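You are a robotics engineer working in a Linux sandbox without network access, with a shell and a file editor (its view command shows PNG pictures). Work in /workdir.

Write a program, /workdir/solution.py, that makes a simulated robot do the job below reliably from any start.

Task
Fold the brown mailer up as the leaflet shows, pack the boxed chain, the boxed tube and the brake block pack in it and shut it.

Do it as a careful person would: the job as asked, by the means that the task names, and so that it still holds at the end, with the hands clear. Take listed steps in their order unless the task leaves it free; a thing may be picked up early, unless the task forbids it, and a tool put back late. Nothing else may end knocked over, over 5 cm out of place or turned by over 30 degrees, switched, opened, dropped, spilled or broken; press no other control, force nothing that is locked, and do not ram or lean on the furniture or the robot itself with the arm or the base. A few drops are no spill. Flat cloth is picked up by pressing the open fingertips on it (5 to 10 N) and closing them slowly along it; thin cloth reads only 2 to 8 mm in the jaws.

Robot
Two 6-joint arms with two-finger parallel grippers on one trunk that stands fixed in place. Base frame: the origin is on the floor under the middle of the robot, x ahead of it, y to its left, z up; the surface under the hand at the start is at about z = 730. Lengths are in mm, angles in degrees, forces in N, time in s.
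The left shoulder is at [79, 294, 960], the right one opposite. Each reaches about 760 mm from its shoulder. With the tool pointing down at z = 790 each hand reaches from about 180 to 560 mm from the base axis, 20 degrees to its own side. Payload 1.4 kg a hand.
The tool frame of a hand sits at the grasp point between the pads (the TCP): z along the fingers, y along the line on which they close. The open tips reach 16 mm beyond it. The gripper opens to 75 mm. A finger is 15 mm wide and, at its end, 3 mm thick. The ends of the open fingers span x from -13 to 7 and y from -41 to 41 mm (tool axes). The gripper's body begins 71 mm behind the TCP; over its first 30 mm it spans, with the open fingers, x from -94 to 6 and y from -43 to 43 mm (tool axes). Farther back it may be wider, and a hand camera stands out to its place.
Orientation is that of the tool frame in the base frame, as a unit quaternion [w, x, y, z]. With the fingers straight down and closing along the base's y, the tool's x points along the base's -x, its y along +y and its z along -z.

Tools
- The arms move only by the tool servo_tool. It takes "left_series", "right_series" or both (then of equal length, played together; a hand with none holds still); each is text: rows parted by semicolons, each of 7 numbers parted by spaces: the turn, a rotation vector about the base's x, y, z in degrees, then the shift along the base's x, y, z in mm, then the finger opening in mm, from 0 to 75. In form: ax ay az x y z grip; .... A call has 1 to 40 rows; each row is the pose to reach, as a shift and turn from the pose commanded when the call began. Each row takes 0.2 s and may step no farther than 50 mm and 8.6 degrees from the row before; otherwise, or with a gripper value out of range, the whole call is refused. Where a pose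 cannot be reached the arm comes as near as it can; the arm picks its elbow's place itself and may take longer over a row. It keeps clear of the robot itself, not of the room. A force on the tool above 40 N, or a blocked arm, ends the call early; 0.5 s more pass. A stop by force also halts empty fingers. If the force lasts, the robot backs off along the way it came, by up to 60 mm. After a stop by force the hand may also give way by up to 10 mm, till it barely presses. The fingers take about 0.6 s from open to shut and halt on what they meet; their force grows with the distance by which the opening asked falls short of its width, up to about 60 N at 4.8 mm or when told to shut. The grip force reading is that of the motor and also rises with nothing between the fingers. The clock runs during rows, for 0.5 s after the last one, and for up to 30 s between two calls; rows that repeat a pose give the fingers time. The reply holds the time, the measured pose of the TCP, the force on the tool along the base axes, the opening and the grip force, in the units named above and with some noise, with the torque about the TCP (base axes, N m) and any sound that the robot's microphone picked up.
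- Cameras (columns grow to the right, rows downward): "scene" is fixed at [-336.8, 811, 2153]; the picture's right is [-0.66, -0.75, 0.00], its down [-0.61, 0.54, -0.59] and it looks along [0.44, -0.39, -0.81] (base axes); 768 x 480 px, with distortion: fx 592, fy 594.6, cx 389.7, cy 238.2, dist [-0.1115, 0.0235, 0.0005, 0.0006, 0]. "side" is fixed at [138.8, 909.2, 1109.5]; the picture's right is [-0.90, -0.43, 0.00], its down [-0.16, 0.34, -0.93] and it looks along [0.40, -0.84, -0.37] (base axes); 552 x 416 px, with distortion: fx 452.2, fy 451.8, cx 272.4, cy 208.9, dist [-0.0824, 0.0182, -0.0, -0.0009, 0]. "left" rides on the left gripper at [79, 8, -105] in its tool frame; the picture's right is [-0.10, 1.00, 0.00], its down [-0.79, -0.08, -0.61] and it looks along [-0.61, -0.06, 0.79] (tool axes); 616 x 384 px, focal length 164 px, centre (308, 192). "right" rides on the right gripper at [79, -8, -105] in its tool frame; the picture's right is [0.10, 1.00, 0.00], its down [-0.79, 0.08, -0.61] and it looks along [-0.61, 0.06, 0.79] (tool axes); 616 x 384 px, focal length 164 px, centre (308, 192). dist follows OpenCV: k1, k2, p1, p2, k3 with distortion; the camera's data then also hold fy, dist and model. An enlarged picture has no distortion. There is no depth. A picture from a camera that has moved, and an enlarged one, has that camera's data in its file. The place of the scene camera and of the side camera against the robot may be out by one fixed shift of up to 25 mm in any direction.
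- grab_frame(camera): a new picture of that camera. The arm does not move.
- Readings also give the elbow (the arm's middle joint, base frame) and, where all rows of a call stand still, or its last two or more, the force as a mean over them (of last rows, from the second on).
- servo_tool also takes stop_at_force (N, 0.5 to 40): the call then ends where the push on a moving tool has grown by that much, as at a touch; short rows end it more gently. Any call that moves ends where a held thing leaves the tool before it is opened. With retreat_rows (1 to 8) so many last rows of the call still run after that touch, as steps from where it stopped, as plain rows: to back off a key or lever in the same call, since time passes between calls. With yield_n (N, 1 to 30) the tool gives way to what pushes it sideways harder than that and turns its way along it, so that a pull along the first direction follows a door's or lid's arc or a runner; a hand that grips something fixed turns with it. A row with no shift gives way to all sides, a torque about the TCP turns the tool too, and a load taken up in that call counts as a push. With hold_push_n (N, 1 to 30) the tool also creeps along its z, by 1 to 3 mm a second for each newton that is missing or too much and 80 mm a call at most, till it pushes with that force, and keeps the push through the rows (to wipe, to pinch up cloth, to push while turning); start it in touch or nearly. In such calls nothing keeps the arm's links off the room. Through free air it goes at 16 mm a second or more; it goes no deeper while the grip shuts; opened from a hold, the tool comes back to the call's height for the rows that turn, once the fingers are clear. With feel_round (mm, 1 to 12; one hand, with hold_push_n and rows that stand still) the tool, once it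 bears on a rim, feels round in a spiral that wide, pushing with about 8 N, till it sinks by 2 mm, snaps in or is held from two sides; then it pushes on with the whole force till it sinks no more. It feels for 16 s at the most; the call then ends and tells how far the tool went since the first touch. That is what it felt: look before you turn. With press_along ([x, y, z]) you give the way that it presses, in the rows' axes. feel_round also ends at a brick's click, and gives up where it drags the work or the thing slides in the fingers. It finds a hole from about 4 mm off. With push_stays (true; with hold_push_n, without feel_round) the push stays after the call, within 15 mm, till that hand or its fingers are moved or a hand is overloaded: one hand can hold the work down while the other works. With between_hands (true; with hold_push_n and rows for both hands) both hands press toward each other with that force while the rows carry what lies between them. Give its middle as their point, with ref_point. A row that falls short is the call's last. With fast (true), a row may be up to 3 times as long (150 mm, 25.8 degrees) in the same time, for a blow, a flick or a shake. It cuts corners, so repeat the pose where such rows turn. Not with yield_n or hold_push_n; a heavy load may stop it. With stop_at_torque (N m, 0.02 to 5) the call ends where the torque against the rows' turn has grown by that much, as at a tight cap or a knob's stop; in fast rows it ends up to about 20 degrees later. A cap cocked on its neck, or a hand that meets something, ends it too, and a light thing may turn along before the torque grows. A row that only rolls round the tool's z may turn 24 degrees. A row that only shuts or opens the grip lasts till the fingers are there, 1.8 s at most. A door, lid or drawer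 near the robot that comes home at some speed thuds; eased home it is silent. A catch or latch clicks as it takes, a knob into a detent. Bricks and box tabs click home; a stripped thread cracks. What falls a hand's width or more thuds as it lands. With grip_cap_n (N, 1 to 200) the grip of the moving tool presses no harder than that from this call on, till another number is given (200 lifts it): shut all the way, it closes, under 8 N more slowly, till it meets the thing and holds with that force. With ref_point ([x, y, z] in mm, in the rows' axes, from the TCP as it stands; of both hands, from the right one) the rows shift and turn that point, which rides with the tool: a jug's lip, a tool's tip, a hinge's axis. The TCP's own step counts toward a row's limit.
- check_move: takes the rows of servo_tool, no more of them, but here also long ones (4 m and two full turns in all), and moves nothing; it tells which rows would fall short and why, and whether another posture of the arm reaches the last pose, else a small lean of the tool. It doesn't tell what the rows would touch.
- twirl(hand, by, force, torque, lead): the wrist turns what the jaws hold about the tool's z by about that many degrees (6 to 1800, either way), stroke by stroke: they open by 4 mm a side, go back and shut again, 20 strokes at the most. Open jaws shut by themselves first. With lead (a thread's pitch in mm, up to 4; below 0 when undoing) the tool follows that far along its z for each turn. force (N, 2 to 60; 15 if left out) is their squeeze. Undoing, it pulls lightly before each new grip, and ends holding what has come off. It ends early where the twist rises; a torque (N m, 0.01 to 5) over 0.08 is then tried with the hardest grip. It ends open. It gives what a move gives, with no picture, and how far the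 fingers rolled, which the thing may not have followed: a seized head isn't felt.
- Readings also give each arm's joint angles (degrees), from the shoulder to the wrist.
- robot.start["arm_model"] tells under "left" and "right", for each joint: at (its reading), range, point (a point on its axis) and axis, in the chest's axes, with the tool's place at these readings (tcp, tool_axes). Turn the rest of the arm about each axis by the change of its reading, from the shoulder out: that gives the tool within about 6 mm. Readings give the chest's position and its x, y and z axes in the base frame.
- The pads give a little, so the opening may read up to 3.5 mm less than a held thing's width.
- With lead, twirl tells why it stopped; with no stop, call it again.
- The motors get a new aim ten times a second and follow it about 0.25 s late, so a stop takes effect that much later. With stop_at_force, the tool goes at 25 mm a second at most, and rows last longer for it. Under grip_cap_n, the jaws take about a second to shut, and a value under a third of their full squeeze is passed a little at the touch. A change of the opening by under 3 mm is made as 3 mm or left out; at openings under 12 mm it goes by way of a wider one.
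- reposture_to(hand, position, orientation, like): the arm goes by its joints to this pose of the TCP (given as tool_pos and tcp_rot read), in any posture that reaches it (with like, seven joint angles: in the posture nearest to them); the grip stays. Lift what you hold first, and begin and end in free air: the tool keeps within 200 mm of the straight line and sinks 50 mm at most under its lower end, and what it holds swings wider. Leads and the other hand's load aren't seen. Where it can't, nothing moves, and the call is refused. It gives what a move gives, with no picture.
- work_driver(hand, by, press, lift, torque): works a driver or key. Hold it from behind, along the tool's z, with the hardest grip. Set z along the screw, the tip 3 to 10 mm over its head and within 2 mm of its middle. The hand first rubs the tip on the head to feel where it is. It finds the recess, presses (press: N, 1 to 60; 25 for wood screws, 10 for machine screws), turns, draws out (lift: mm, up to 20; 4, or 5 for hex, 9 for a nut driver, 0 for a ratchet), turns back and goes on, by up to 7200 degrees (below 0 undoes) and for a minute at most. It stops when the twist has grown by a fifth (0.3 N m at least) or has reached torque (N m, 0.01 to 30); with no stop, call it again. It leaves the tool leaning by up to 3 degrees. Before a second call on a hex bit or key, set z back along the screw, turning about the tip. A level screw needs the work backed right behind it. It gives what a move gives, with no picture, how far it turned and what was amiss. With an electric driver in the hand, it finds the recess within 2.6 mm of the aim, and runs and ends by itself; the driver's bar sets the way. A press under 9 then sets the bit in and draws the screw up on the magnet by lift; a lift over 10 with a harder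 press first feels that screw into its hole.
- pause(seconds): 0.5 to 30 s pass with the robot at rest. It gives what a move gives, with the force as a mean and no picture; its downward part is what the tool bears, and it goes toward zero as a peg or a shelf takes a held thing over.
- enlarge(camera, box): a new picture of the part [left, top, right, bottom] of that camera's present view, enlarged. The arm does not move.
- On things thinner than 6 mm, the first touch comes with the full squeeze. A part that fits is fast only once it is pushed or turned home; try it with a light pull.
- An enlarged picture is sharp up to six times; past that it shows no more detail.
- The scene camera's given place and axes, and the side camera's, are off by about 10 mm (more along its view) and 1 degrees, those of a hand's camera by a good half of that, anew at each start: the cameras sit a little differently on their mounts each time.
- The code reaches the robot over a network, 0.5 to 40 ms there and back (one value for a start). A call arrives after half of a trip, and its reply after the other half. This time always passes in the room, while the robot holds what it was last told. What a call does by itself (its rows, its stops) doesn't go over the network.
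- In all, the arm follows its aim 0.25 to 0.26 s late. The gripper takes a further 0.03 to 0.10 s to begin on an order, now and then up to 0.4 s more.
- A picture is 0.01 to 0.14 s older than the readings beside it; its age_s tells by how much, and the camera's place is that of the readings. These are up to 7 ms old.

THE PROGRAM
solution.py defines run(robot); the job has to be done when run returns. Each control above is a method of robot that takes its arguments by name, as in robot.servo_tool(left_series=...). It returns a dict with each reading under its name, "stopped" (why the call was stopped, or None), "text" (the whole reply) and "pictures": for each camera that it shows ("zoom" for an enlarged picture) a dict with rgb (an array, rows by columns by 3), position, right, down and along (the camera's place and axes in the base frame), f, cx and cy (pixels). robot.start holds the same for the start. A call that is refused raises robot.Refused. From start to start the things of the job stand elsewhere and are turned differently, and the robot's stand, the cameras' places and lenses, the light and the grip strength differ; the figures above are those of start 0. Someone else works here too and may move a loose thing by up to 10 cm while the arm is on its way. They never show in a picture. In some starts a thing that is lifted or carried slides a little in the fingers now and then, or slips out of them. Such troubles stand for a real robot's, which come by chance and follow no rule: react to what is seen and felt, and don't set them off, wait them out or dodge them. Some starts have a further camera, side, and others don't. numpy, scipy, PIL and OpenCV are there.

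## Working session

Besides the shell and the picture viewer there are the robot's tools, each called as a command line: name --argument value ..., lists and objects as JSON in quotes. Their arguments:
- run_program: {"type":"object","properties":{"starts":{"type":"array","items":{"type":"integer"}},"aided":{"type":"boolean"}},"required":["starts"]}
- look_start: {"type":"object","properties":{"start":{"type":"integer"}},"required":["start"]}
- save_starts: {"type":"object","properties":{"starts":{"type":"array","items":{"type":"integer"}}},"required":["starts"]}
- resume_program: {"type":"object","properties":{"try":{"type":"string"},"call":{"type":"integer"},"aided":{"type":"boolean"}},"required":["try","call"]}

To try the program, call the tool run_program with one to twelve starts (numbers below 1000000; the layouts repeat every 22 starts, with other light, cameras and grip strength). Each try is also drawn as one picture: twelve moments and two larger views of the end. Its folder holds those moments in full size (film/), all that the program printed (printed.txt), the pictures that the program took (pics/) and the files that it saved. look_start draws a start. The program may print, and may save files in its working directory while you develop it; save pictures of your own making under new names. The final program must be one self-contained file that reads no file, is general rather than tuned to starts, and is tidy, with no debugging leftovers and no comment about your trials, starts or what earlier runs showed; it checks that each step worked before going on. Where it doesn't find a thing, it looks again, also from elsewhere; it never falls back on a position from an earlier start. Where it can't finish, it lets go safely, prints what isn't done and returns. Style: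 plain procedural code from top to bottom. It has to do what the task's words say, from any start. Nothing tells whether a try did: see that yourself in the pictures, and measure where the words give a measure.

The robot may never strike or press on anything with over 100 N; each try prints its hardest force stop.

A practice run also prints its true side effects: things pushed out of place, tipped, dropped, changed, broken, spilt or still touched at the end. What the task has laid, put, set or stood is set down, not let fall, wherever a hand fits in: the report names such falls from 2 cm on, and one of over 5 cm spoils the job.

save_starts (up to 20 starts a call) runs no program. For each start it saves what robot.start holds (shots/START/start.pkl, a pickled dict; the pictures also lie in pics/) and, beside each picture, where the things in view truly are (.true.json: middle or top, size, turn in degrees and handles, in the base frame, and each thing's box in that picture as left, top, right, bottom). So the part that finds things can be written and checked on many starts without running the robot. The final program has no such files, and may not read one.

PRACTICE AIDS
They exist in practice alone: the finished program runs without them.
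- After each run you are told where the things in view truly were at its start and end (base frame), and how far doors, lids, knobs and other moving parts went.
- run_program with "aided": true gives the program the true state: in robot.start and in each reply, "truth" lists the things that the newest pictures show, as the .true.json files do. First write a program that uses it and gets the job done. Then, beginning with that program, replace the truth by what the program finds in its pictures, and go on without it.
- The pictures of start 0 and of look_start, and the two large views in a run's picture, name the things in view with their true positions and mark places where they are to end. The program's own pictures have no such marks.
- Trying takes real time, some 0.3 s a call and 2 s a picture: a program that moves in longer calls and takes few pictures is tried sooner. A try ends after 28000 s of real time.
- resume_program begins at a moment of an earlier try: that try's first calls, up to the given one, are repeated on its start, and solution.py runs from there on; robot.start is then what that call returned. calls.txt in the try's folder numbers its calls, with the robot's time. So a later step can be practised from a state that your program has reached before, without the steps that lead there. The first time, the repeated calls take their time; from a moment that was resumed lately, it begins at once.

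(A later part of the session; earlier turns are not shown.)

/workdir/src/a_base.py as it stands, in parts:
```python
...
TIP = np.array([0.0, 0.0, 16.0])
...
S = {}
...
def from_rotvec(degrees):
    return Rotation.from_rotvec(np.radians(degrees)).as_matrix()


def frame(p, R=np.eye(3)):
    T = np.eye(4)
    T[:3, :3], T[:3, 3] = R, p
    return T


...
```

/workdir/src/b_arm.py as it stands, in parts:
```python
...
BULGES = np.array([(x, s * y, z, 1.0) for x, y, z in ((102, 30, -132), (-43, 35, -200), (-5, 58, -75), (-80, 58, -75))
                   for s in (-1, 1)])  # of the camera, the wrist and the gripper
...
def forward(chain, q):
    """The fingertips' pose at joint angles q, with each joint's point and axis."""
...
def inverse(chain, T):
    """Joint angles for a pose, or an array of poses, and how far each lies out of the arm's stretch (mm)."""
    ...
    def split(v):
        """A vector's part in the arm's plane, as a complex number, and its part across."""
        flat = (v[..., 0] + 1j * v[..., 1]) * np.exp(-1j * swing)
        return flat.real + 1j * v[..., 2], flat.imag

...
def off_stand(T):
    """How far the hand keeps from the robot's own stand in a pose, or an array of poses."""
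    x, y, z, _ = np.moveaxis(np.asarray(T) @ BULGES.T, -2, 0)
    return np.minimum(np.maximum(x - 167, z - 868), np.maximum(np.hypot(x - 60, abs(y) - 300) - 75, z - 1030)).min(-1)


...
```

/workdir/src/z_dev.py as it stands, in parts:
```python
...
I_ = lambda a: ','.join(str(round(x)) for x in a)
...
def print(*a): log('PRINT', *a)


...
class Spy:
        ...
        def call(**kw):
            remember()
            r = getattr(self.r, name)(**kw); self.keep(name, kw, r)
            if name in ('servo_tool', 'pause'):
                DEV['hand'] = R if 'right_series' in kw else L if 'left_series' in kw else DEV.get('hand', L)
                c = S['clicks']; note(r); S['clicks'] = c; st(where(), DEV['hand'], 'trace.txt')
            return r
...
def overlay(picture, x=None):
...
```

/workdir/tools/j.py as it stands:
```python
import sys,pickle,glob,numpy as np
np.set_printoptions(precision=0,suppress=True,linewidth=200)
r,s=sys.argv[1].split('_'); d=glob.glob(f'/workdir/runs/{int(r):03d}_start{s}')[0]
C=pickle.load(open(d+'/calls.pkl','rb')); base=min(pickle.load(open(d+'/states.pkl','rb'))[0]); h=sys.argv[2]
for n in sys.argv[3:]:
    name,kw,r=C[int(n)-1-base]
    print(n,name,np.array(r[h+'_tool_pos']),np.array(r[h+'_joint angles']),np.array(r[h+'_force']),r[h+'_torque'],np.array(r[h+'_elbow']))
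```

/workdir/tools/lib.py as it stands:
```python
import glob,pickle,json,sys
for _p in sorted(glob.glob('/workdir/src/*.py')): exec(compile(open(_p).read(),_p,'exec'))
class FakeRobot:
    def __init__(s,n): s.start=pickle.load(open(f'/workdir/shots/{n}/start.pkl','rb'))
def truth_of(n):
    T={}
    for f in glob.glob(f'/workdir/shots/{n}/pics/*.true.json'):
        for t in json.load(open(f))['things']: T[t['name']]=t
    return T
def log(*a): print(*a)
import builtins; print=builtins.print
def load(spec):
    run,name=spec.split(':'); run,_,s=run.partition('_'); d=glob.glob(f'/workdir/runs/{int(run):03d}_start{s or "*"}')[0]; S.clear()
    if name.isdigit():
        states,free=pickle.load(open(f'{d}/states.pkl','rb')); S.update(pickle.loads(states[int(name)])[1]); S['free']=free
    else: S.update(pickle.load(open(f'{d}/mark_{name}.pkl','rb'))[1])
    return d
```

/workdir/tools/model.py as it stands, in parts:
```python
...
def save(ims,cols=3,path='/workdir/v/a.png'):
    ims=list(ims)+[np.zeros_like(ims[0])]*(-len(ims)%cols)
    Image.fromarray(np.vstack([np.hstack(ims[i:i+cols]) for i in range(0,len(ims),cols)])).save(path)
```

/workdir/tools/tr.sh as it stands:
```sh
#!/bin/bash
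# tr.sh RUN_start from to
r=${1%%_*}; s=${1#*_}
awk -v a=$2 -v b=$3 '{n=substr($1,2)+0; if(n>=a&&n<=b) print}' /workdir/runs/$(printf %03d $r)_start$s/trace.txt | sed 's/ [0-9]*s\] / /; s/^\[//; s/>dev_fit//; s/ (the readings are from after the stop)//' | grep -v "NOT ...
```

```bash
cd /workdir; cat > /tmp/a.py <<'E'
exec(open('/workdir/tools/lib.py').read())
for run,n in (('83_0',225),('83_3',356),('83_8',292),('85_18',253),('85_2',289),('85_8',293)):
    d=load(f'{run}:{n-1}'); C=pickle.load(open(d+'/calls.pkl','rb')); name,kw,r=C[n-1]
    start=forward(S[L]['chain'],S[L]['sent'])[0]@frame(-TIP)
    rows=[np.zeros(7)]+[np.array(l.split(),float) for l in kw['left_series'].split(';')]
    print(run,[v for k,v in r.items() if 'out of reach' in k][:1])
    for l in rows[:3]:
        T=frame(start[:3,3]+l[3:6],from_rotvec(l[:3])@start[:3,:3])@frame(TIP); q=inverse(S[L]['chain'],T)[0]; P=forward(S[L]['chain'],q)[1]
        print('  ',I_(q),'|',' '.join(I_(p[:3]) for p in (T@BULGES.T).T[:4]),'| knuckle',I_(P[3]),round(off_stand(T)))
E
python3 /tmp/a.py;  tools/tr.sh 85_3 47 120 | grep -v "back_off\|travel"
```

```text
83_0 ["row 2 (row 2: the arm would meet the robot's body; short by 2.0 mm and 3.0 degrees)"]
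   43,5,153,-4,147,60 | 214,106,800 183,157,799 227,109,959 191,169,959 | knuckle 200,169,1018 16
   40,3,151,6,136,59 | 191,110,818 162,162,821 234,118,972 200,180,975 | knuckle 209,173,1032 -5
   37,1,148,11,130,57 | 190,109,837 161,161,839 245,125,986 212,186,989 | knuckle 220,177,1045 -6
83_3 ["row 1 (row 1: the arm would meet the robot's body; short by 11.0 mm and 8.0 degrees)"]
   44,2,155,0,146,68 | 203,104,804 170,154,800 214,117,963 176,176,959 | knuckle 188,174,1021 3
   41,-1,153,9,136,65 | 182,106,823 151,158,822 221,126,977 185,186,976 | knuckle 197,180,1035 -16
   38,-3,151,13,130,63 | 182,105,842 150,156,841 233,134,991 197,193,989 | knuckle 207,185,1048 -17
83_8 ["row 1 (row 1: the arm would meet the robot's body; short by 4.0 mm and 2.0 degrees)"]
   43,4,154,-4,145,65 | 214,100,804 181,150,800 224,116,963 186,174,958 | knuckle 195,175,1019 14
   40,1,152,6,134,63 | 191,103,822 160,154,821 231,125,976 195,185,974 | knuckle 204,179,1033 -7
   37,-1,150,11,128,62 | 190,102,842 159,153,840 243,132,990 206,192,988 | knuckle 215,184,1046 -8
85_18 ["row 1 (row 1: the arm would meet the robot's body; short by 13.0 mm and 6.0 degrees)"]
   31,2,159,-9,137,55 | 214,142,802 179,191,801 242,159,959 201,216,958 | knuckle 204,214,1014 12
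   29,-3,153,12,127,55 | 184,144,837 150,193,842 248,167,982 209,224,988 | knuckle 218,214,1042 -17
   26,-6,148,20,122,55 | 195,133,870 161,182,872 263,169,1010 223,227,1012 | knuckle 232,215,1068 4
85_2 ["row 1 (row 1: the arm would meet the robot's body; short by 14.0 mm and 9.0 degrees)"]
   38,4,158,-10,143,55 | 205,135,791 173,186,793 226,136,950 189,195,952 | knuckle 194,195,1008 6
   35,-1,154,7,133,53 | 177,140,821 148,192,827 233,145,971 199,206,979 | knuckle 207,197,1033 -19
   32,-4,150,15,127,52 | 180,134,849 152,187,855 247,150,994 214,211,1000 | knuckle 220,200,1054 -13
85_8 []
   43,5,154,-4,145,65 | 217,97,803 184,147,798 227,113,962 189,172,956 | knuckle 198,172,1017 17
   40,2,151,6,134,63 | 193,101,821 162,152,820 234,123,975 198,183,973 | knuckle 207,176,1032 -5
   37,0,148,11,128,61 | 194,100,842 163,152,841 247,130,991 211,190,989 | knuckle 220,181,1047 -4
47 fit look l ok 92/113:0.32 err-9,-4,-1
49 pinch>place l @-46,-89,6 z0,4 F-2,-4,3 w75.0 g0
50 pinch>place l @-44,-83,6 z0,4 F-3,-5,2 w75.0 g0
51 raise_flap>pinch l @-44,-84,5 z0,4 F1,-2,18 w75.0 g0
52 pinch>press l @-44,-91,0 z1,2 F0,5,28 w74.3 g0
53 raise_flap>pinch l @-44,-105,-1 z1,-1 F0,1,28 w38.4 g7
54 raise_flap>pinch l @-42,-78,49 z0,-8 F-2,-4,2 w75.0 g0
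56 fit look l ok 79/99:0.30 err-8,-4,-1 FW=19 !FW19/0
56 fit look l ok 91/113:0.31 err-8,-4,-1 FW=-5
58 pinch>place l @-46,-86,7 z0,4 F-4,-5,4 w75.0 g0
59 pinch>place l @-45,-84,6 z0,4 F-2,-4,4 w75.0 g0
60 raise_flap>pinch l @-45,-84,4 z0,4 F-1,-2,18 w75.0 g0
61 pinch>press l @-44,-91,1 z1,2 F2,8,29 w74.3 g0
62 raise_flap>pinch l @-44,-104,-1 z1,-1 F1,2,26 w44.1 g11
63 raise_flap>pinch l @-43,-77,47 z1,-8 F-3,-5,2 w75.0 g0 M405,-5,-103
65 fit look l ok 79/100:0.30 err-9,-4,-1 FW=16 !FW16/0
65 fit look l ok 90/114:0.30 err-9,-4,-1 FW=-5
67 pinch>place l @-45,-86,7 z0,4 F-3,-5,2 w75.0 g0
68 pinch>place l @-45,-84,5 z0,4 F-3,-6,3 w75.0 g0
69 raise_flap>pinch l @-46,-85,2 z0,3 F-2,-3,12 w75.0 g0 M405,-5,-104
70 pinch>press l @-44,-92,-2 z1,1 F-2,4,25 w74.3 g0
71 raise_flap>pinch l @-44,-93,-2 z1,1 F-1,4,26 w70.1 g10 M405,-5,-103
72 pinch>press l @-45,-87,5 z0,-9 F0,-4,24 w69.5 g7 FW=12
73 pinch>press l @-41,-74,6 z1,-18 F-3,-1,17 w34.2 g0 M404,-6,-103 FW=0
74 pinch>press l @-41,-57,-1 z1,-26 F1,3,22 w0.0 g32 M403,-6,-103
75 pinch>wait l @-41,-57,-1 z1,-26 F3,6,22 w0.0 g32
76 raise_flap>pinch l @-47,-91,48 z0,-12 F2,4,-2 w75.0 g0 M406,-6,-104
78 fit look l ok 81/101:0.31 err-9,-3,-1 FW=16 !FW16/0
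78 fit look l ok 93/115:0.32 err-8,-3,-1 FW=-5
80 pinch>place l @-45,-84,6 z0,4 F-2,-4,3 w75.0 g0
81 pinch>place l @-45,-85,6 z0,4 F-2,-5,3 w75.0 g0
82 raise_flap>pinch l @-46,-86,2 z0,3 F-1,-2,14 w75.0 g0 FW=-0
83 pinch>press l @-44,-92,-2 z1,1 F-1,4,25 w74.3 g0
84 raise_flap>pinch l @-45,-94,-2 z1,1 F-2,0,26 w68.0 g14 M406,-5,-104 FW=0
85 pinch>press l @-45,-89,5 z0,-9 F1,-3,23 w67.6 g12 FW=13
86 pinch>press l @-42,-78,7 z1,-19 F-1,2,17 w41.4 g0 M407,-6,-104 FW=6
87 pinch>press l @-41,-58,-1 z1,-26 F-3,-8,19 w0.0 g44 M405,-6,-104
88 pinch>wait l @-40,-58,-1 z1,-26 F-3,-7,19 w0.0 g44
89 raise_flap>pinch l @-47,-89,47 z0,-11 F2,5,-1 w75.0 g0 M409,-6,-104
91 fit look l ok 81/99:0.32 err-9,-4,-1 FW=16 !FW16/6
91 fit look l ok 91/113:0.32 err-9,-4,-1 FW=3
93 pinch>place l @-46,-88,7 z0,4 F-2,-5,2 w75.0 g0
94 pinch>place l @-46,-86,5 z0,4 F0,-1,2 w75.0 g0
95 raise_flap>pinch l @-45,-87,2 z0,3 F3,5,15 w74.8 g0
96 pinch>press l @-45,-94,-2 z1,1 F2,8,23 w74.3 g0
97 raise_flap>pinch l @-44,-95,-2 z1,1 F-2,1,24 w67.4 g8 M408,-6,-104
98 pinch>press l @-45,-89,5 z0,-9 F0,-4,25 w66.8 g14 FW=18
99 pinch>press l @-45,-86,12 z0,-21 F0,-5,23 w65.5 g8 FW=32
100 pinch>press l @-44,-84,14 z0,-29 F-2,-7,23 w57.3 g6 M411,-8,-104 FW=34
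101 pinch>wait l @-44,-84,14 z0,-29 F2,0,23 w57.1 g16
102 raise_flap>pinch l @-46,-88,46 z0,-11 F2,6,-2 w75.0 g0 M412,-8,-104 FW=14
104 fit look l ok 82/100:0.32 err-9,-3,-1 FW=21 !FW21/14
104 fit look l ok 94/115:0.33 err-9,-3,-1 FW=11
106 STOPPED place>keep stopped in row 4 (left hand): the force on the tool passed its limit at 40 N; the commanded pose is now the measured one
106 grab>place l @-46,-116,14 z-1,38 F4,2,-3 w27.9 g0
112 fit look l ok 83/107:0.29 err-10,-4,-1
112 fit look l ok 94/121:0.29 err-10,-4,-1
114 grab>place l @-47,-114,12 z-1,38 F1,-23,26 w28.1 g0
115 STOPPED place>keep stopped in row 2 (left hand): the force on the tool passed its limit at 55 N; the commanded pose is now the measured one
115 grab>place l @-47,-110,12 z-1,37 F1,-3,10 w28.1 g0
120 real time 305
```

```bash
cd /workdir; tools/tr.sh 85_3 105 120; python3 tools/j.py 85_3 left 105 106 114 115 119 120; ls runs/085_start3/film runs/085_start3/pics | tail -32 | tr '\n' ' '; grep -n "^10[5-6]\|^11[4-5]\|^120" runs/085_start3/calls.txt | cut -c1-300
```

```text
105 grab>travel l @-45,-140,40 z0,37 F1,-1,2 w27.9 g0
106 STOPPED place>keep stopped in row 4 (left hand): the force on the tool passed its limit at 40 N; the commanded pose is now the measured one
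106 grab>place l @-46,-116,14 z-1,38 F4,2,-3 w27.9 g0
107 raise_flap>back_off l @-47,-116,14 z-1,38 F3,1,-5 w27.9 g0
108 raise_flap>back_off l @-46,-111,19 z-1,40 F2,1,3 w45.8 g0
109 raise_flap>back_off l @-46,-139,48 z0,38 F3,2,-2 w46.0 g0
110 raise_flap>back_off l @-46,-140,48 z0,38 F1,2,-2 w46.0 g0
111 look>travel l @-1,-7,161 z0,11 F-5,-9,-2 w75.0 g0
112 fit look l ok 83/107:0.29 err-10,-4,-1
112 fit look l ok 94/121:0.29 err-10,-4,-1
113 grab>travel l @-45,-140,41 z0,37 F0,-1,3 w28.1 g0
114 grab>place l @-47,-114,12 z-1,38 F1,-23,26 w28.1 g0
115 STOPPED place>keep stopped in row 2 (left hand): the force on the tool passed its limit at 55 N; the commanded pose is now the measured one
115 grab>place l @-47,-110,12 z-1,37 F1,-3,10 w28.1 g0
116 raise_flap>back_off l @-46,-111,13 z-1,38 F2,0,4 w28.1 g0
117 raise_flap>back_off l @-46,-105,18 z-1,40 F3,0,6 w46.0 g0
118 raise_flap>back_off l @-45,-139,54 z-1,37 F3,2,-5 w46.2 g0
119 raise_flap>back_off l @-46,-139,54 z-1,37 F0,0,-2 w46.2 g0
120 STOPPED travel>keep stopped in row 2 (left hand): the arm was blocked (arm near the robot's body); the commanded pose is now the measured one
120 look>travel l @-49,-141,56 z-1,37 F1,-1,3 w75.0 g0
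120 FAIL (name, most), 117), 2): | look(LEFT, views, {name: (before - 10, 112)}) | travel(hand, T, 100, grip, rest=2) | play(hand, [(real(hand, q), gr
120 real time 305
105 servo_tool [273.  64. 787.] [ 68.  21.   0. 144. -12. 120. -42.] [-1. -1.  2.] [0.0, 0.07, 0.02] [ 104.  192. 1206.]
106 servo_tool [296.  60. 760.] [ 64.  31.   0. 142. -21. 119. -46.] [ 1. -4. -3.] [0.05, 0.08, -0.02] [ 127.  161. 1187.]
114 servo_tool [298.  59. 758.] [ 64.  31.   0. 141. -21. 119. -46.] [-23.   6.  26.] [-0.05, 0.67, -0.09] [ 129.  160. 1186.]
115 servo_tool [302.  58. 759.] [ 63.  31.   0. 140. -19. 118. -48.] [-4.  0. 10.] [0.09, 0.25, -0.06] [ 131.  161. 1186.]
119 servo_tool [273.  64. 800.] [ 68.  18.   0. 143.  -8. 120. -42.] [ 0. -0. -2.] [-0.04, 0.07, -0.08] [  99.  204. 1210.]
120 servo_tool [272.  67. 802.] [ 68.  18.   0. 143.  -6. 120. -42.] [-1. -0.  3.] [0.11, 0.0, 0.02] [  98.  207. 1211.]
036_zoom.json 036_zoom.png 037_zoom.json 037_zoom.png 040_zoom.json 040_zoom.png 042_zoom.json 042_zoom.png 045_zoom.json 045_zoom.png 047_zoom.json 047_zoom.png 050_zoom.json 050_zoom.png 052_zoom.json 052_zoom.png 055_zoom.json 055_zoom.png 059_zoom.json 059_zoom.png 070_zoom.json 070_zoom.png 081_zoom.json 081_zoom.png 097_zoom.json 097_zoom.png 113_zoom.json 113_zoom.png 129_zoom.json 129_zoom.png 138_zoom.json 138_zoom.png 105:105 208.9 s servo_tool
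106:106 210.2 s servo_tool
114:114 225.2 s servo_tool
115:115 226.2 s servo_tool
120:120 231.5 s servo_tool
```

View /workdir/runs/085_start3/film.png

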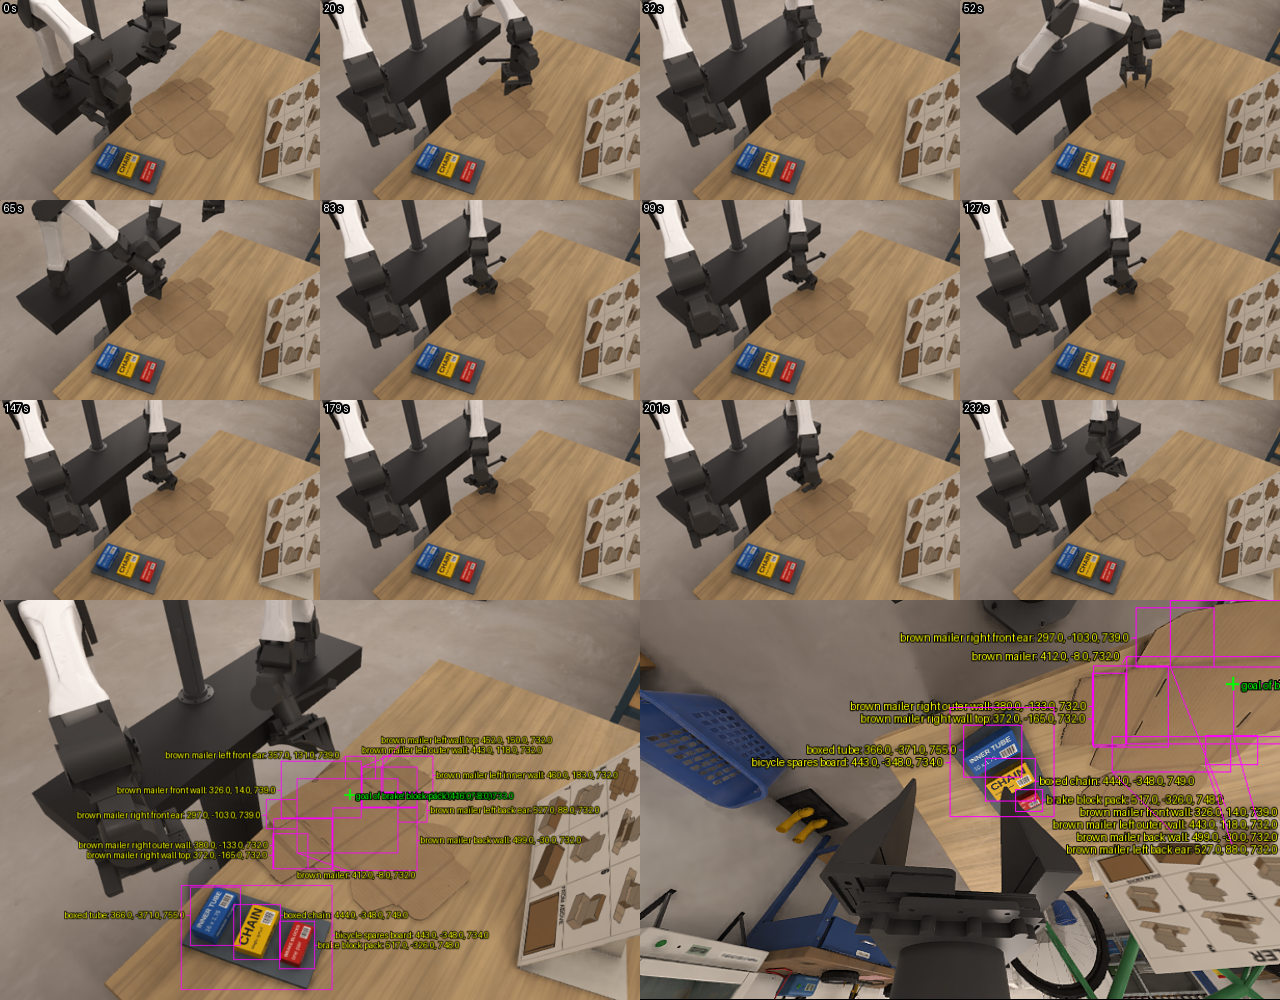

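```bash
cd /workdir; tools/tr.sh 85_2 47 150 | grep -v "back_off\|travel\|pinch>\|release" | cut -c1-120; cat tools/f4.py | head -30
```

```text
47 fit look l ok 103/136:0.28 err-2,-2,0
51 raise_flap>pinch l @44,-87,2 z0,3 F-5,1,12 w74.8 g0
53 raise_flap>pinch l @44,-90,-1 z0,1 F-2,1,27 w71.7 g12 M410,221,-29
58 raise_flap>pinch l @43,-87,46 z-1,-11 F8,1,-2 w74.5 g0 M409,222,-29 FW=19
60 fit look l ok 80/102:0.29 err-2,-2,0 FW=19
60 fit look l ok 104/134:0.17 104/134:0.17 err-2,-2,0 FW=15
62 grab>place l @44,-108,12 z0,37 F4,-5,4 w27.7 g0
63 grab>place l @44,-107,11 z0,38 F-5,-3,11 w27.7 g0
64 bend>grab l @44,-102,9 z0,39 F-3,0,4 w14.1 g8 M410,225,-29 FW=14
65 bend>grab l @44,-90,25 z0,40 F7,-3,0 w7.1 g19 M412,231,-28 FW=32
66 bend>grab l @44,-86,38 z0,39 F3,-2,-3 w5.5 g11 M413,232,-28,t3 BW=3 FW=34
67 grab>shut_on_card l @44,-86,38 z0,39 F3,-3,-3 w5.5 g12 M413,232,-28,t4
68 raise_flap>bend l @43,-36,45 z0,-26 F-7,-3,3 w2.5 g51 M410,228,-28 BW=0 FW=114
69 bend>wait l @43,-36,45 z0,-26 F-8,-4,4 w2.5 g51
70 raise_flap>bend l @45,-72,47 z0,16 F-8,2,2 w2.5 g51 M410,225,-28 FW=72
75 fit look l ok 75/95:0.29 err-3,-3,-1 FW=70
75 fit look l ok 104/148:0.11 104/148:0.11 err-3,-4,-1 FW=77 !FW77/67
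77 take>place l @29,-74,40 z0,-1 F1,-1,4 w30.0 g1 M416,241,-29 FW=38
78 take>place l @30,-73,39 z0,-1 F1,0,4 w30.0 g1 M417,243,-28 FW=37
79 take>shut_on_card l @30,-72,39 z0,0 F3,0,3 w0.0 g39 M419,259,-25,t1 FW=36
79 PRINT carrying the mailer: the fingers missed the card
85 fit look l FAILED 27/107:-0.24 36/145:-0.21 err-11,-36,-3 !FW77/53
87 fit look l FAILED 33/127:-0.29 97/142:-0.05 err-11,-36,-3 !FW77/53
89 fit look l ok 106/139:0.24 err0,-2,0 FW=53
91 take>place l @31,-88,31 z0,0 F-2,0,3 w30.0 g0
92 take>place l @28,-89,29 z0,0 F3,0,0 w30.0 g0
93 take>shut_on_card l @28,-83,35 z0,1 F1,1,12 w2.4 g51 M410,240,-26 FW=88
94 bring_to>carry l @-128,-43,47 z0,0 F4,-1,-1 w2.4 g51 M347,306,-89,t4 BW=2 FW=86
95 carry>place l @-126,-43,39 z0,0 F0,-1,3 w2.4 g51 M349,305,-89,t2 FW=88
96 carry>place l @-125,-44,39 z0,0 F0,-1,1 w2.4 g51 M350,304,-89,t2
101 fit look l FAILED 97/134:-0.01 97/133:-0.01 err-9,-4,-1 !FW53/66
103 fit look l ok 109/150:0.07 96/143:0.18 err-2,-1,0 FW=51 !FW51/66
105 grab>place l @45,-92,27 z0,10 F0,-3,3 w28.3 g0 M390,313,-86,t9 FW=34
106 grab>place l @44,-87,30 z0,10 F0,-1,-1 w28.3 g0 M395,313,-86,t6
107 bend>grab l @44,-87,30 z0,10 F2,4,-2 w0.0 g24 M395,313,-86 FW=52
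108 bend>grab l @46,-75,35 z0,11 F-1,-2,-1 w0.0 g23
109 bend>grab l @45,-65,40 z0,10 F0,-4,1 w0.0 g24
110 grab>shut_on_card l @44,-66,40 z0,10 F0,-1,-3 w0.0 g23
110 PRINT front wall: the fingers missed the card
116 fit look l ok 22/101:-0.41 63/85:0.25 err-2,-2,0
118 fit look l ok 83/110:0.26 err-1,-1,0 FW=49
118 fit look l ok 100/134:0.16 100/134:0.17 err-2,-1,0 FW=53
120 grab>place l @-46,-90,30 z0,10 F1,-3,2 w28.3 g0
121 grab>place l @-46,-86,30 z0,10 F1,-3,2 w28.3 g0
122 bend>grab l @-46,-70,34 z0,13 F2,1,10 w2.8 g11 M397,314,-86 FW=75
123 bend>grab l @-45,-71,36 z0,11 F-1,-2,0 w2.8 g10 M394,314,-86 BW=0 FW=78
124 bend>grab l @-46,-65,41 z0,10 F1,-4,0 w2.8 g11 M398,314,-86,t2 BW=1 FW=77
125 grab>shut_on_card l @-46,-66,41 z0,10 F-1,-5,0 w2.8 g11
126 crease_front>bend l @-46,-40,38 z0,-37 F0,-6,3 w2.8 g11 M399,313,-86,t3 BW=3 FW=123
127 bend>wait l @-47,-40,38 z0,-37 F1,-7,3 w2.8 g12 M399,314,-86,t3
128 crease_front>bend l @-44,-68,39 z0,11 F-1,1,-1 w2.8 g10 M395,312,-86,t1 BW=1 FW=78
133 fit look l ok 69/93:0.14 70/93:0.25 err-2,0,0 FW=69
133 fit look l ok 82/134:0.06 23/136:-0.29 err-2,0,0 FW=79 !FW79/72
135 take>place l @33,-70,40 z-20,0 F0,1,3 w29.5 g0
136 take>place l @28,-69,38 z-20,0 F0,-3,3 w29.5 g0
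137 take>shut_on_card l @28,-67,39 z-20,0 F0,-2,2 w2.4 g51 M391,312,-86 BW=-0 FW=90
138 bring_to>carry l @35,-109,47 z-20,1 F-2,-3,2 w2.4 g51 M351,299,-89,t3 BW=2 FW=86
139 carry>place l @34,-110,41 z-20,1 F0,0,3 w2.4 g51 M351,299,-89,t1 BW=1 FW=89
140 carry>place l @34,-110,40 z-20,1 F0,-1,3 w2.4 g51 M350,300,-90 BW=0
145 fit look l FAILED 83/135:-0.04 83/135:-0.04 err-7,1,-1 !FW79/72
147 fit look l ok 100/154:0.07 111/168:-0.02 err-3,-2,0 !FW79/72
149 take>place l @-134,-69,42 z0,11 F-1,2,1 w29.8 g0
150 take>place l @-132,-67,42 z0,11 F0,0,-1 w29.8 g0
exec(open('/workdir/tools/lib.py').read())
for n in range(20):
    begin(FakeRobot(n)); T=truth_of(n); out=[]
    for k in ('boxed tube','boxed chain','brake block pack'):
        if k not in T: out.append('?'); continue
        t=T[k]; c=np.array(t['centre']); d=c[:2]-[60,-300]; rel=(t['yaw']-np.degrees(np.arctan2(d[1],d[0]))+90)%180-90
        ok=[a for a in range(0,55,5) if max(min(motors('right',frame([*c[:2],z],turn(UP,t['yaw']+f)@turn([0,1,0],-a)@axes(-UP,[-1,0,0])))[1] for z in (746,800)) for f in (0,180))>3]
        out.append(f"r{np.hypot(*d):.0f} rel{rel:.0f} {ok[0] if ok else None}-{ok[-1] if ok else ''}")
    b=T.get('bicycle spares board'); m=T['brown mailer']
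    print(n,' | '.join(out),'board',b and (b['centre'][:2],b['yaw']),'M',m['centre'][:2],m['yaw'])
```

```bash
cd /workdir; cat > tools/o.py <<'E'
# o.py RUN_start call...: picture with the prior (x) of a look, and with true folds
exec(open('/workdir/tools/lib.py').read())
def load_look(run,n):
    r,s=run.split('_'); d=glob.glob(f'/workdir/runs/{int(r):03d}_start{s}')[0]; k=pickle.load(open(f'{d}/look{int(n):04d}.pkl','rb'))
    load(f'{run}:{n}'); p=k['p']; p['rgb']=cv2.imdecode(p['rgb'],1); return p,k
if __name__=='__main__':
    ims=[]
    for n in sys.argv[2:]:
        p,k=load_look(sys.argv[1],n); ims.append(overlay(p))
    if len(ims)%2: ims.append(ims[0]*0)
    Image.fromarray(np.vstack([np.hstack(ims[i:i+2]) for i in range(0,len(ims),2)])).save('/workdir/v/a.png')
E
python3 tools/o.py 85_2 75 101 103 133
```

```text
(no output)
```

View /workdir/v/a.png

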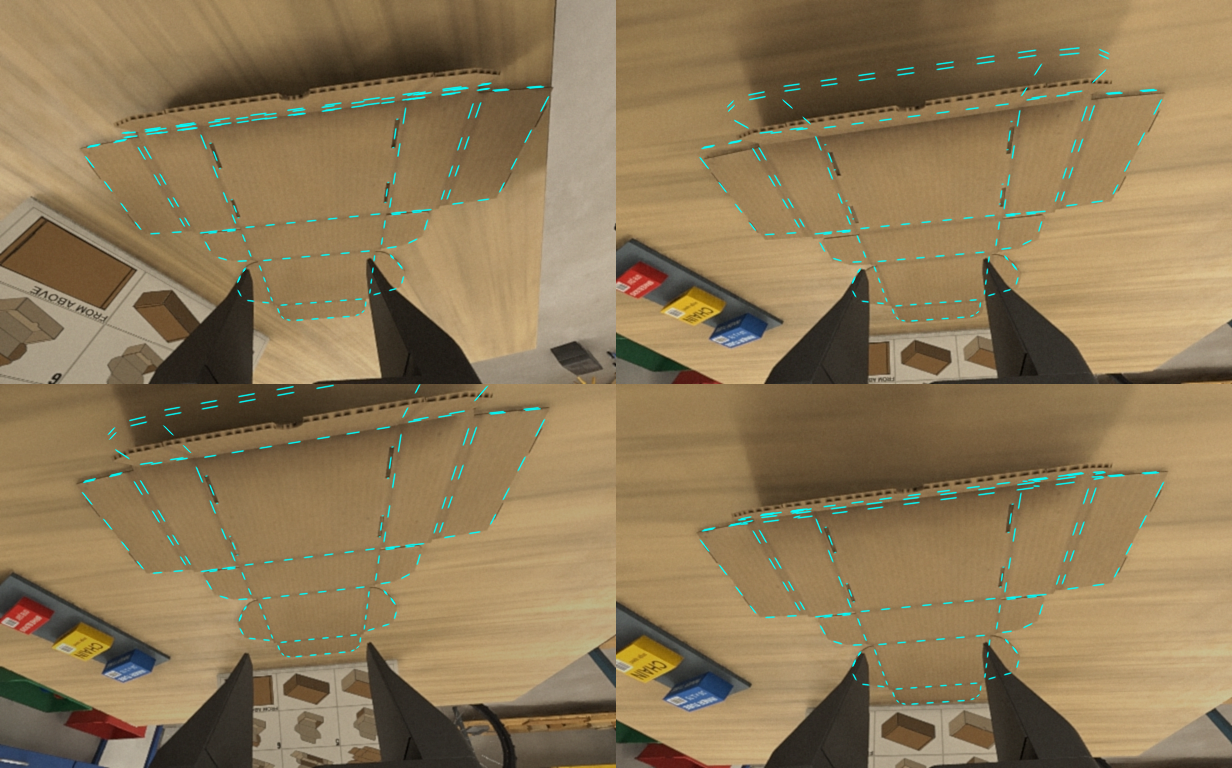

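```bash
cd /workdir && ls && ls src tools && wc -l src/*.py && cat src/a_base.py src/b_arm.py
```

```text
exp
old
pics
runs
shots
solution.py
src
start0
tools
v
src:
a_base.py
b_arm.py
c_blank.py
d_see.py
e_look.py
f_crease.py
g_walls.py
h_pack.py
i_lid.py
z_dev.py

tools:
build.py
d1.py
dry.py
drylib.py
ed.py
f1.py
f2.py
f3.py
f4.py
g.sh
g1.py
g2.py
g3.py
g4.py
g5.py
gap.py
geo.py
j.py
l.sh
last.sh
lay.py
lib.py
model.py
mont.py
o.py
rect.py
show.py
t1.py
t10.py
t2.py
t3.py
t4.py
t5.py
t6.py
t7.py
t8.py
t9.py
tr.sh
   79 src/a_base.py
  236 src/b_arm.py
  145 src/c_blank.py
  277 src/d_see.py
  103 src/e_look.py
  312 src/f_crease.py
  118 src/g_walls.py
  224 src/h_pack.py
  135 src/i_lid.py
  167 src/z_dev.py
 1796 total
import contextlib
import re
from itertools import product

import numpy as np
import cv2
from scipy.ndimage import gaussian_filter1d
from scipy.optimize import least_squares
from scipy.spatial.transform import Rotation

LEFT, RIGHT = HANDS = ("left", "right")
TABLE = 730.0
TIP = np.array([0.0, 0.0, 16.0])
UP = np.array([0.0, 0.0, 1.0])
DOWN = np.diag([-1.0, 1.0, -1.0])
S = {}


def vec(*a):
    return np.array(a, float)


def unit(a):
    return np.asarray(a, float) / np.linalg.norm(a)


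def turn(axis, degrees):
    return Rotation.from_rotvec(unit(axis) * np.radians(degrees)).as_matrix()


def rotvec(R):
    return np.degrees(Rotation.from_matrix(R).as_rotvec())


def from_rotvec(degrees):
    return Rotation.from_rotvec(np.radians(degrees)).as_matrix()


def frame(p, R=np.eye(3)):
    T = np.eye(4)
    T[:3, :3], T[:3, 3] = R, p
    return T


def inv(T):
    return frame(-T[:3, :3].T @ T[:3, 3], T[:3, :3].T)


def apply(T, points):
    return np.asarray(points, float) @ T[:3, :3].T + T[:3, 3]


def axes(z, x):
    """Tool axes with the fingers along z and the camera's side toward x."""
    z = unit(z)
    y = unit(np.cross(z, x))
    return np.column_stack([np.cross(y, z), y, z])


def between(A, B, s):
    R = from_rotvec(s * rotvec(B[:3, :3] @ A[:3, :3].T)) @ A[:3, :3]
    return frame(A[:3, 3] + s * (B[:3, 3] - A[:3, 3]), R)


def sin(degrees):
    return np.sin(np.radians(degrees))


def cos(degrees):
    return np.cos(np.radians(degrees))


def other(hand):
    return HANDS[hand == "left"]


def need(done, what):
    if not done:
        raise RuntimeError(what)
# ---------------------------------------------------------------- the arms
# Every pose is that of the point between the fingertips. S["x"] holds all that is estimated from pictures:
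# each arm's errors (6 joints, 6 of the camera's mount, 3 of its foot), the mailer's place and its folds.
PART = {"left": slice(0, 15), "right": slice(15, 30), "box": slice(30, 33), "folds": slice(33, 49),
        "play": slice(49, 55)}
STIFFNESS = np.array([300.0, 300.0, 300.0, 12.0, 11.0, 10.0])
SQUARE = np.array([0.0, 0.0, 90.0, 90.0, 90.0, 0.0])
BULGES = np.array([(x, s * y, z, 1.0) for x, y, z in ((102, 30, -132), (-43, 35, -200), (-5, 58, -75), (-80, 58, -75))
                   for s in (-1, 1)])  # of the camera, the wrist and the gripper
WRIST_LAG = np.array([0.0, 0.0, 0.0, 0.13, 0.13, 0.13])


def arm_chain(model, chest):
    keep = [0, 1, 3, 4, 5, 6]
    chain = {key: np.array(model[key], float)[keep] for key in ("at", "range", "point", "axis")}
    chain["point"] = chain["point"] + chest
    R = Rotation.from_matrix(np.array(model["tool_axes"], float).T).as_matrix()
    chain["tip"] = frame(np.array(model["tcp"]) + chest, R) @ frame(TIP)
    chain["cross"] = [np.cross(np.eye(3), unit(a)) for a in chain["axis"]]
    tip, points, directions = forward(chain, SQUARE)
    chain["knots"] = [*points[:4], vec(*points[5, :2], points[4, 2])]
    chain["wrist"] = apply(inv(tip), chain["knots"][4])
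    chain["sense"] = np.sign(directions.sum(1))
    return chain


def forward(chain, q):
    """The fingertips' pose at joint angles q, with each joint's point and axis."""
    R, p = np.eye(3), np.zeros(3)
    points, directions = [], []
    for K, point, axis, a in zip(chain["cross"], chain["point"], chain["axis"], np.radians(q - chain["at"])):
        points.append(R @ point + p)
        directions.append(R @ axis)
        R = R @ (np.eye(3) + np.sin(a) * K + (1 - np.cos(a)) * K @ K)
        p = points[-1] - R @ point
    return frame(p, R) @ chain["tip"], np.array(points), np.array(directions)


def inverse(chain, T):
    """Joint angles for a pose, or an array of poses, and how far each lies out of the arm's stretch (mm)."""
    foot, shoulder, elbow, knuckle, wrist = chain["knots"]
    upper, lower = np.linalg.norm(elbow - shoulder), np.linalg.norm(knuckle - elbow)
    x, z = T[..., :3, 0], T[..., :3, 2]
    centre = T[..., :3, 3] + T[..., :3, :3] @ chain["wrist"] - foot
    swing = np.arctan2(centre[..., 1], centre[..., 0])

    def split(v):
        """A vector's part in the arm's plane, as a complex number, and its part across."""
        flat = (v[..., 0] + 1j * v[..., 1]) * np.exp(-1j * swing)
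        return flat.real + 1j * v[..., 2], flat.imag

    (z_in, z_across), (x_in, x_across) = split(z), split(x)
    way = np.exp(1j * np.angle(z_in))
    span = split(centre)[0] - complex(*(shoulder - foot)[::2]) - (knuckle - wrist)[2] * way
    length = np.clip(np.abs(span), 30, upper + lower - 0.01)
    first = np.angle(span) + np.arccos((upper ** 2 + length ** 2 - lower ** 2) / (2 * upper * length))
    second = np.angle((span - upper * np.exp(1j * first)) / complex(*(knuckle - elbow)[::2]))
    x_in = x_in / way
    roll = np.arctan2(x_in.real * z_across - x_across * np.abs(z_in), -x_in.imag)
    turns = [swing, np.pi / 2 - first, first - np.pi / 2 - second, second - np.angle(1j * way),
             np.arcsin(z_across.clip(-1, 1)), roll]
    return SQUARE + chain["sense"] * np.degrees(np.stack(turns, -1)), np.abs(np.abs(span) - length)


def real(hand, q, x=None):
    """Where the fingertips truly are when the motors read q."""
    error = (S["x"] if x is None else x)[PART[hand]]
    return frame(error[12:]) @ forward(S[hand]["chain"], q + error[:6])[0]


def off_stand(T):
    """How far the hand keeps from the robot's own stand in a pose, or an array of poses."""
    x, y, z, _ = np.moveaxis(np.asarray(T) @ BULGES.T, -2, 0)
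    return np.minimum(np.maximum(x - 167, z - 868), np.maximum(np.hypot(x - 60, abs(y) - 300) - 75, z - 1030)).min(-1)


def motors(hand, T):
    """Motor angles for true poses, and the room left to the joints' ends and the stand (below 0: out of reach)."""
    chain, error = S[hand]["chain"], S["x"][PART[hand]]
    q, short = inverse(chain, frame(-error[12:]) @ np.asarray(T))
    q = q - error[:6]
    low, high = chain["range"].T.copy()
    low[2], high[2] = 32, 162
    return q, np.minimum(np.minimum(q - low, high - q).min(-1) - short, off_stand(T))


def pushing(hand, T, force, at=(0, 0, 0)):
    """The pose to aim at so that the soft joints leave the hand at T, exerting this force at a point of it."""
    q, _ = motors(hand, T)
    tip, points, directions = forward(S[hand]["chain"], q + S["x"][PART[hand]][:6])
    torque = np.cross(directions, apply(tip, at) - points) @ force / 1000
    return real(hand, q + np.degrees(torque / STIFFNESS))


def note(reply):
    """Keep the newest readings; tells why the call ended early, if it did."""
    why = reply.get("stopped") or next((reply[key] for key in reply if "out of reach" in key), None)
    for hand in HANDS:
        if hand + "_tool_pos" in reply:
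            w, x, y, z = reply[hand + "_tcp_rot"]
            told = frame(reply[hand + "_tool_pos"], Rotation.from_quat([x, y, z, w]).as_matrix()) @ frame(TIP)
            arm = S[hand]
            arm["joints"] = inverse(arm["chain"], told)[0]
            arm["force"] = np.array(reply[hand + "_force"], float)
            arm["squeeze"] = reply[hand + "_grasp_force"]
            arm["width"] = reply[hand + "_width"]
            if why:
                arm["sent"] = arm["joints"]
    S["clicks"] += str(reply.get("heard")).count("click")
    return why


def pose(hand):
    return real(hand, S[hand]["joints"])


def aim(hand):
    return real(hand, S[hand]["sent"])


def begin(robot):
    arm = [2.5] * 6 + [5.0] * 3 + [0.5] * 3 + [5.0, 5.0, 3.0]
    S.clear()
    S.update(robot=robot, clicks=0, x=np.zeros(55), doubt=np.diag(np.r_[arm, arm, np.zeros(25)] ** 2))
    for hand in HANDS:
        S[hand] = {"chain": arm_chain(robot.start["arm_model"][hand], np.array(robot.start["chest position"]))}
    note(robot.start)
    for hand in HANDS:
        S[hand].update(sent=S[hand]["joints"], grip=S[hand]["width"], seen=False, holding=False)


def play(hand, rows, **options):
    """Send rows of (pose, opening) to an arm."""
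    arm, first = S[hand], 0
    joints, room = motors(hand, [frame(np.clip(5 - off_stand(T), 0, 25) * vec(1, 0, 1)) @ T for T, _ in rows])
    if room.min() < min(motors(hand, aim(hand))[1], 0) - 2:
        raise RuntimeError(f"the {hand} hand does not reach {rows[room.argmin()][0][:3, 3].round()}")
    while first < len(rows):
        start = forward(arm["chain"], arm["sent"])[0] @ frame(-TIP)
        path, lines = [arm["sent"], *joints[first:first + 40]], [np.zeros(7)]
        for i, (_, grip) in enumerate(rows[first:first + 40]):
            lead = WRIST_LAG * (path[i + 2] - path[i]) / 0.4 if i + 2 < len(path) else 0
            tcp = forward(arm["chain"], path[i + 1] + lead)[0] @ frame(-TIP)
            lines.append([*rotvec(tcp[:3, :3] @ start[:3, :3].T), *(tcp[:3, 3] - start[:3, 3]), np.clip(grip, 0, 75)])
        series = {hand + "_series": ";".join(" ".join(f"{n:.3f}" for n in line) for line in lines[1:])}
        if (np.linalg.norm(np.diff(lines, axis=0)[:, :6].reshape(-1, 2, 3), axis=2) > [8.4, 49]).any():
            series["fast"] = True
        reply = S["robot"].servo_tool(**series, **options)
        arm.update(sent=path[-1], grip=lines[-1][6])
        why = note(reply)
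        let_go = re.search(r"row (\d+).*left the tool", str(why))
        need(not why or let_go and not arm["holding"], why)
        first += int(let_go[1]) if let_go else 40


def move(hand, poses, speed=150, grip=None, rest=0, **options):
    """Go through the poses in straight lines, and stay for some rows."""
    grip = S[hand]["grip"] if grip is None else grip
    rows, A = [], aim(hand)
    for B in poses:
        way = np.linalg.norm(B[:3, 3] - A[:3, 3]) / (0.2 * speed)
        swing = np.linalg.norm(rotvec(B[:3, :3] @ A[:3, :3].T)) / np.clip(speed / 15, 2.0, 6.0)
        joints = np.abs(np.diff(motors(hand, [A, B])[0], axis=0)).max() / max(speed / 12, 4.0)
        n = max(1, int(np.ceil(max(way, swing, joints) - 1e-6)))
        rows += [(between(A, B, (i + 1) / n), grip) for i in range(n)]
        A = B
    play(hand, rows + [(A, grip)] * rest, **options)


def wait(seconds):
    note(S["robot"].pause(seconds=seconds))


def place(hand, poses, **options):
    """Move, and make up for what the joints' friction leaves of the way."""
    move(hand, poses, rest=3, **options)
    move(hand, [poses[-1] @ inv(pose(hand)) @ aim(hand)], rest=1)


def lift_off(hand, T, height):
    """Joint angles from a pose up to a height above the table: straight up as far as that goes, then by the shoulder."""
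    q, room = motors(hand, [frame(z * UP) @ T for z in np.linspace(0, max(TABLE + height - T[2, 3], 0), 8)])
    knots = list(q[:max(1, np.argmin(np.r_[room > 1, False]))])
    while real(hand, knots[-1])[2, 3] < TABLE + height - 1 and len(knots) < 40:
        knots.append(knots[-1] - [0, 2, 0, 0, 0, 0])
    return knots


def travel(hand, T, height=100, grip=None, rest=0):
    """Go to a pose by the joints, crossing at this height above the table or as much higher as the mailer needs."""
    grip = S[hand]["grip"] if grip is None else grip
    for height in np.arange(height, 300, 20):
        up, down = lift_off(hand, aim(hand), height), lift_off(hand, T, height)
        if clearance([real(hand, q) for q in np.linspace(up[-1], down[-1], 24)], grip) > 12:
            break
    knots = np.array(up + down[::-1])
    way = np.r_[0, np.cumsum(np.abs(np.diff(knots, axis=0) / [5, 5, 7, 9, 10, 14]).max(1))]
    steps = np.linspace(0, way[-1], int(way[-1]) + 3)[1:]
    path = np.column_stack([np.interp(steps, way, column) for column in knots.T])
    play(hand, [(real(hand, q), grip) for q in path] + [(T, grip)] * rest)


def park(hand):
    s = 1 if hand == "left" else -1
    T = frame([290, s * 420, TABLE + 200], turn(UP, s * 25) @ DOWN)
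    if np.linalg.norm((aim(hand) - T)[:3, 3]) > 40:
        travel(hand, T, 190)


def in_reach(hand, poses):
    """The poses up to the first that is out of reach."""
    return poses[:np.argmin(np.r_[motors(hand, poses)[1] > 3, False])]


def drawn_back(hand, T, back):
    """A pose drawn back along the fingers, as far as the arm allows."""
    poses = [T @ frame([0, 0, -k]) for k in np.linspace(0, back, 7)]
    return poses[np.argmin(np.r_[motors(hand, poses[1:])[1] > 0.5, False])]


def roomiest(hand, choices, poses):
    """The choice whose poses stay in reach the longest, and leave the joints the most room."""
    def room(path):
        return len(in_reach(hand, path)), min(motors(hand, in_reach(hand, path) or path)[1].min(), 25)

    return max(choices, key=lambda choice: room(poses(choice)))


def back_off(hand):
    """Let go of what the hand holds and draw it back."""
    S[hand]["holding"] = False
    T, wider = pose(hand), min(S[hand]["width"] + 18, 75)
    for goal, grip in ((T, S[hand]["grip"]), (T, wider), (drawn_back(hand, T, 50), wider)):
        with contextlib.suppress(RuntimeError):
            move(hand, [goal], 60, grip, 1)
    move(hand, [], rest=1, grip_cap_n=200)
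```

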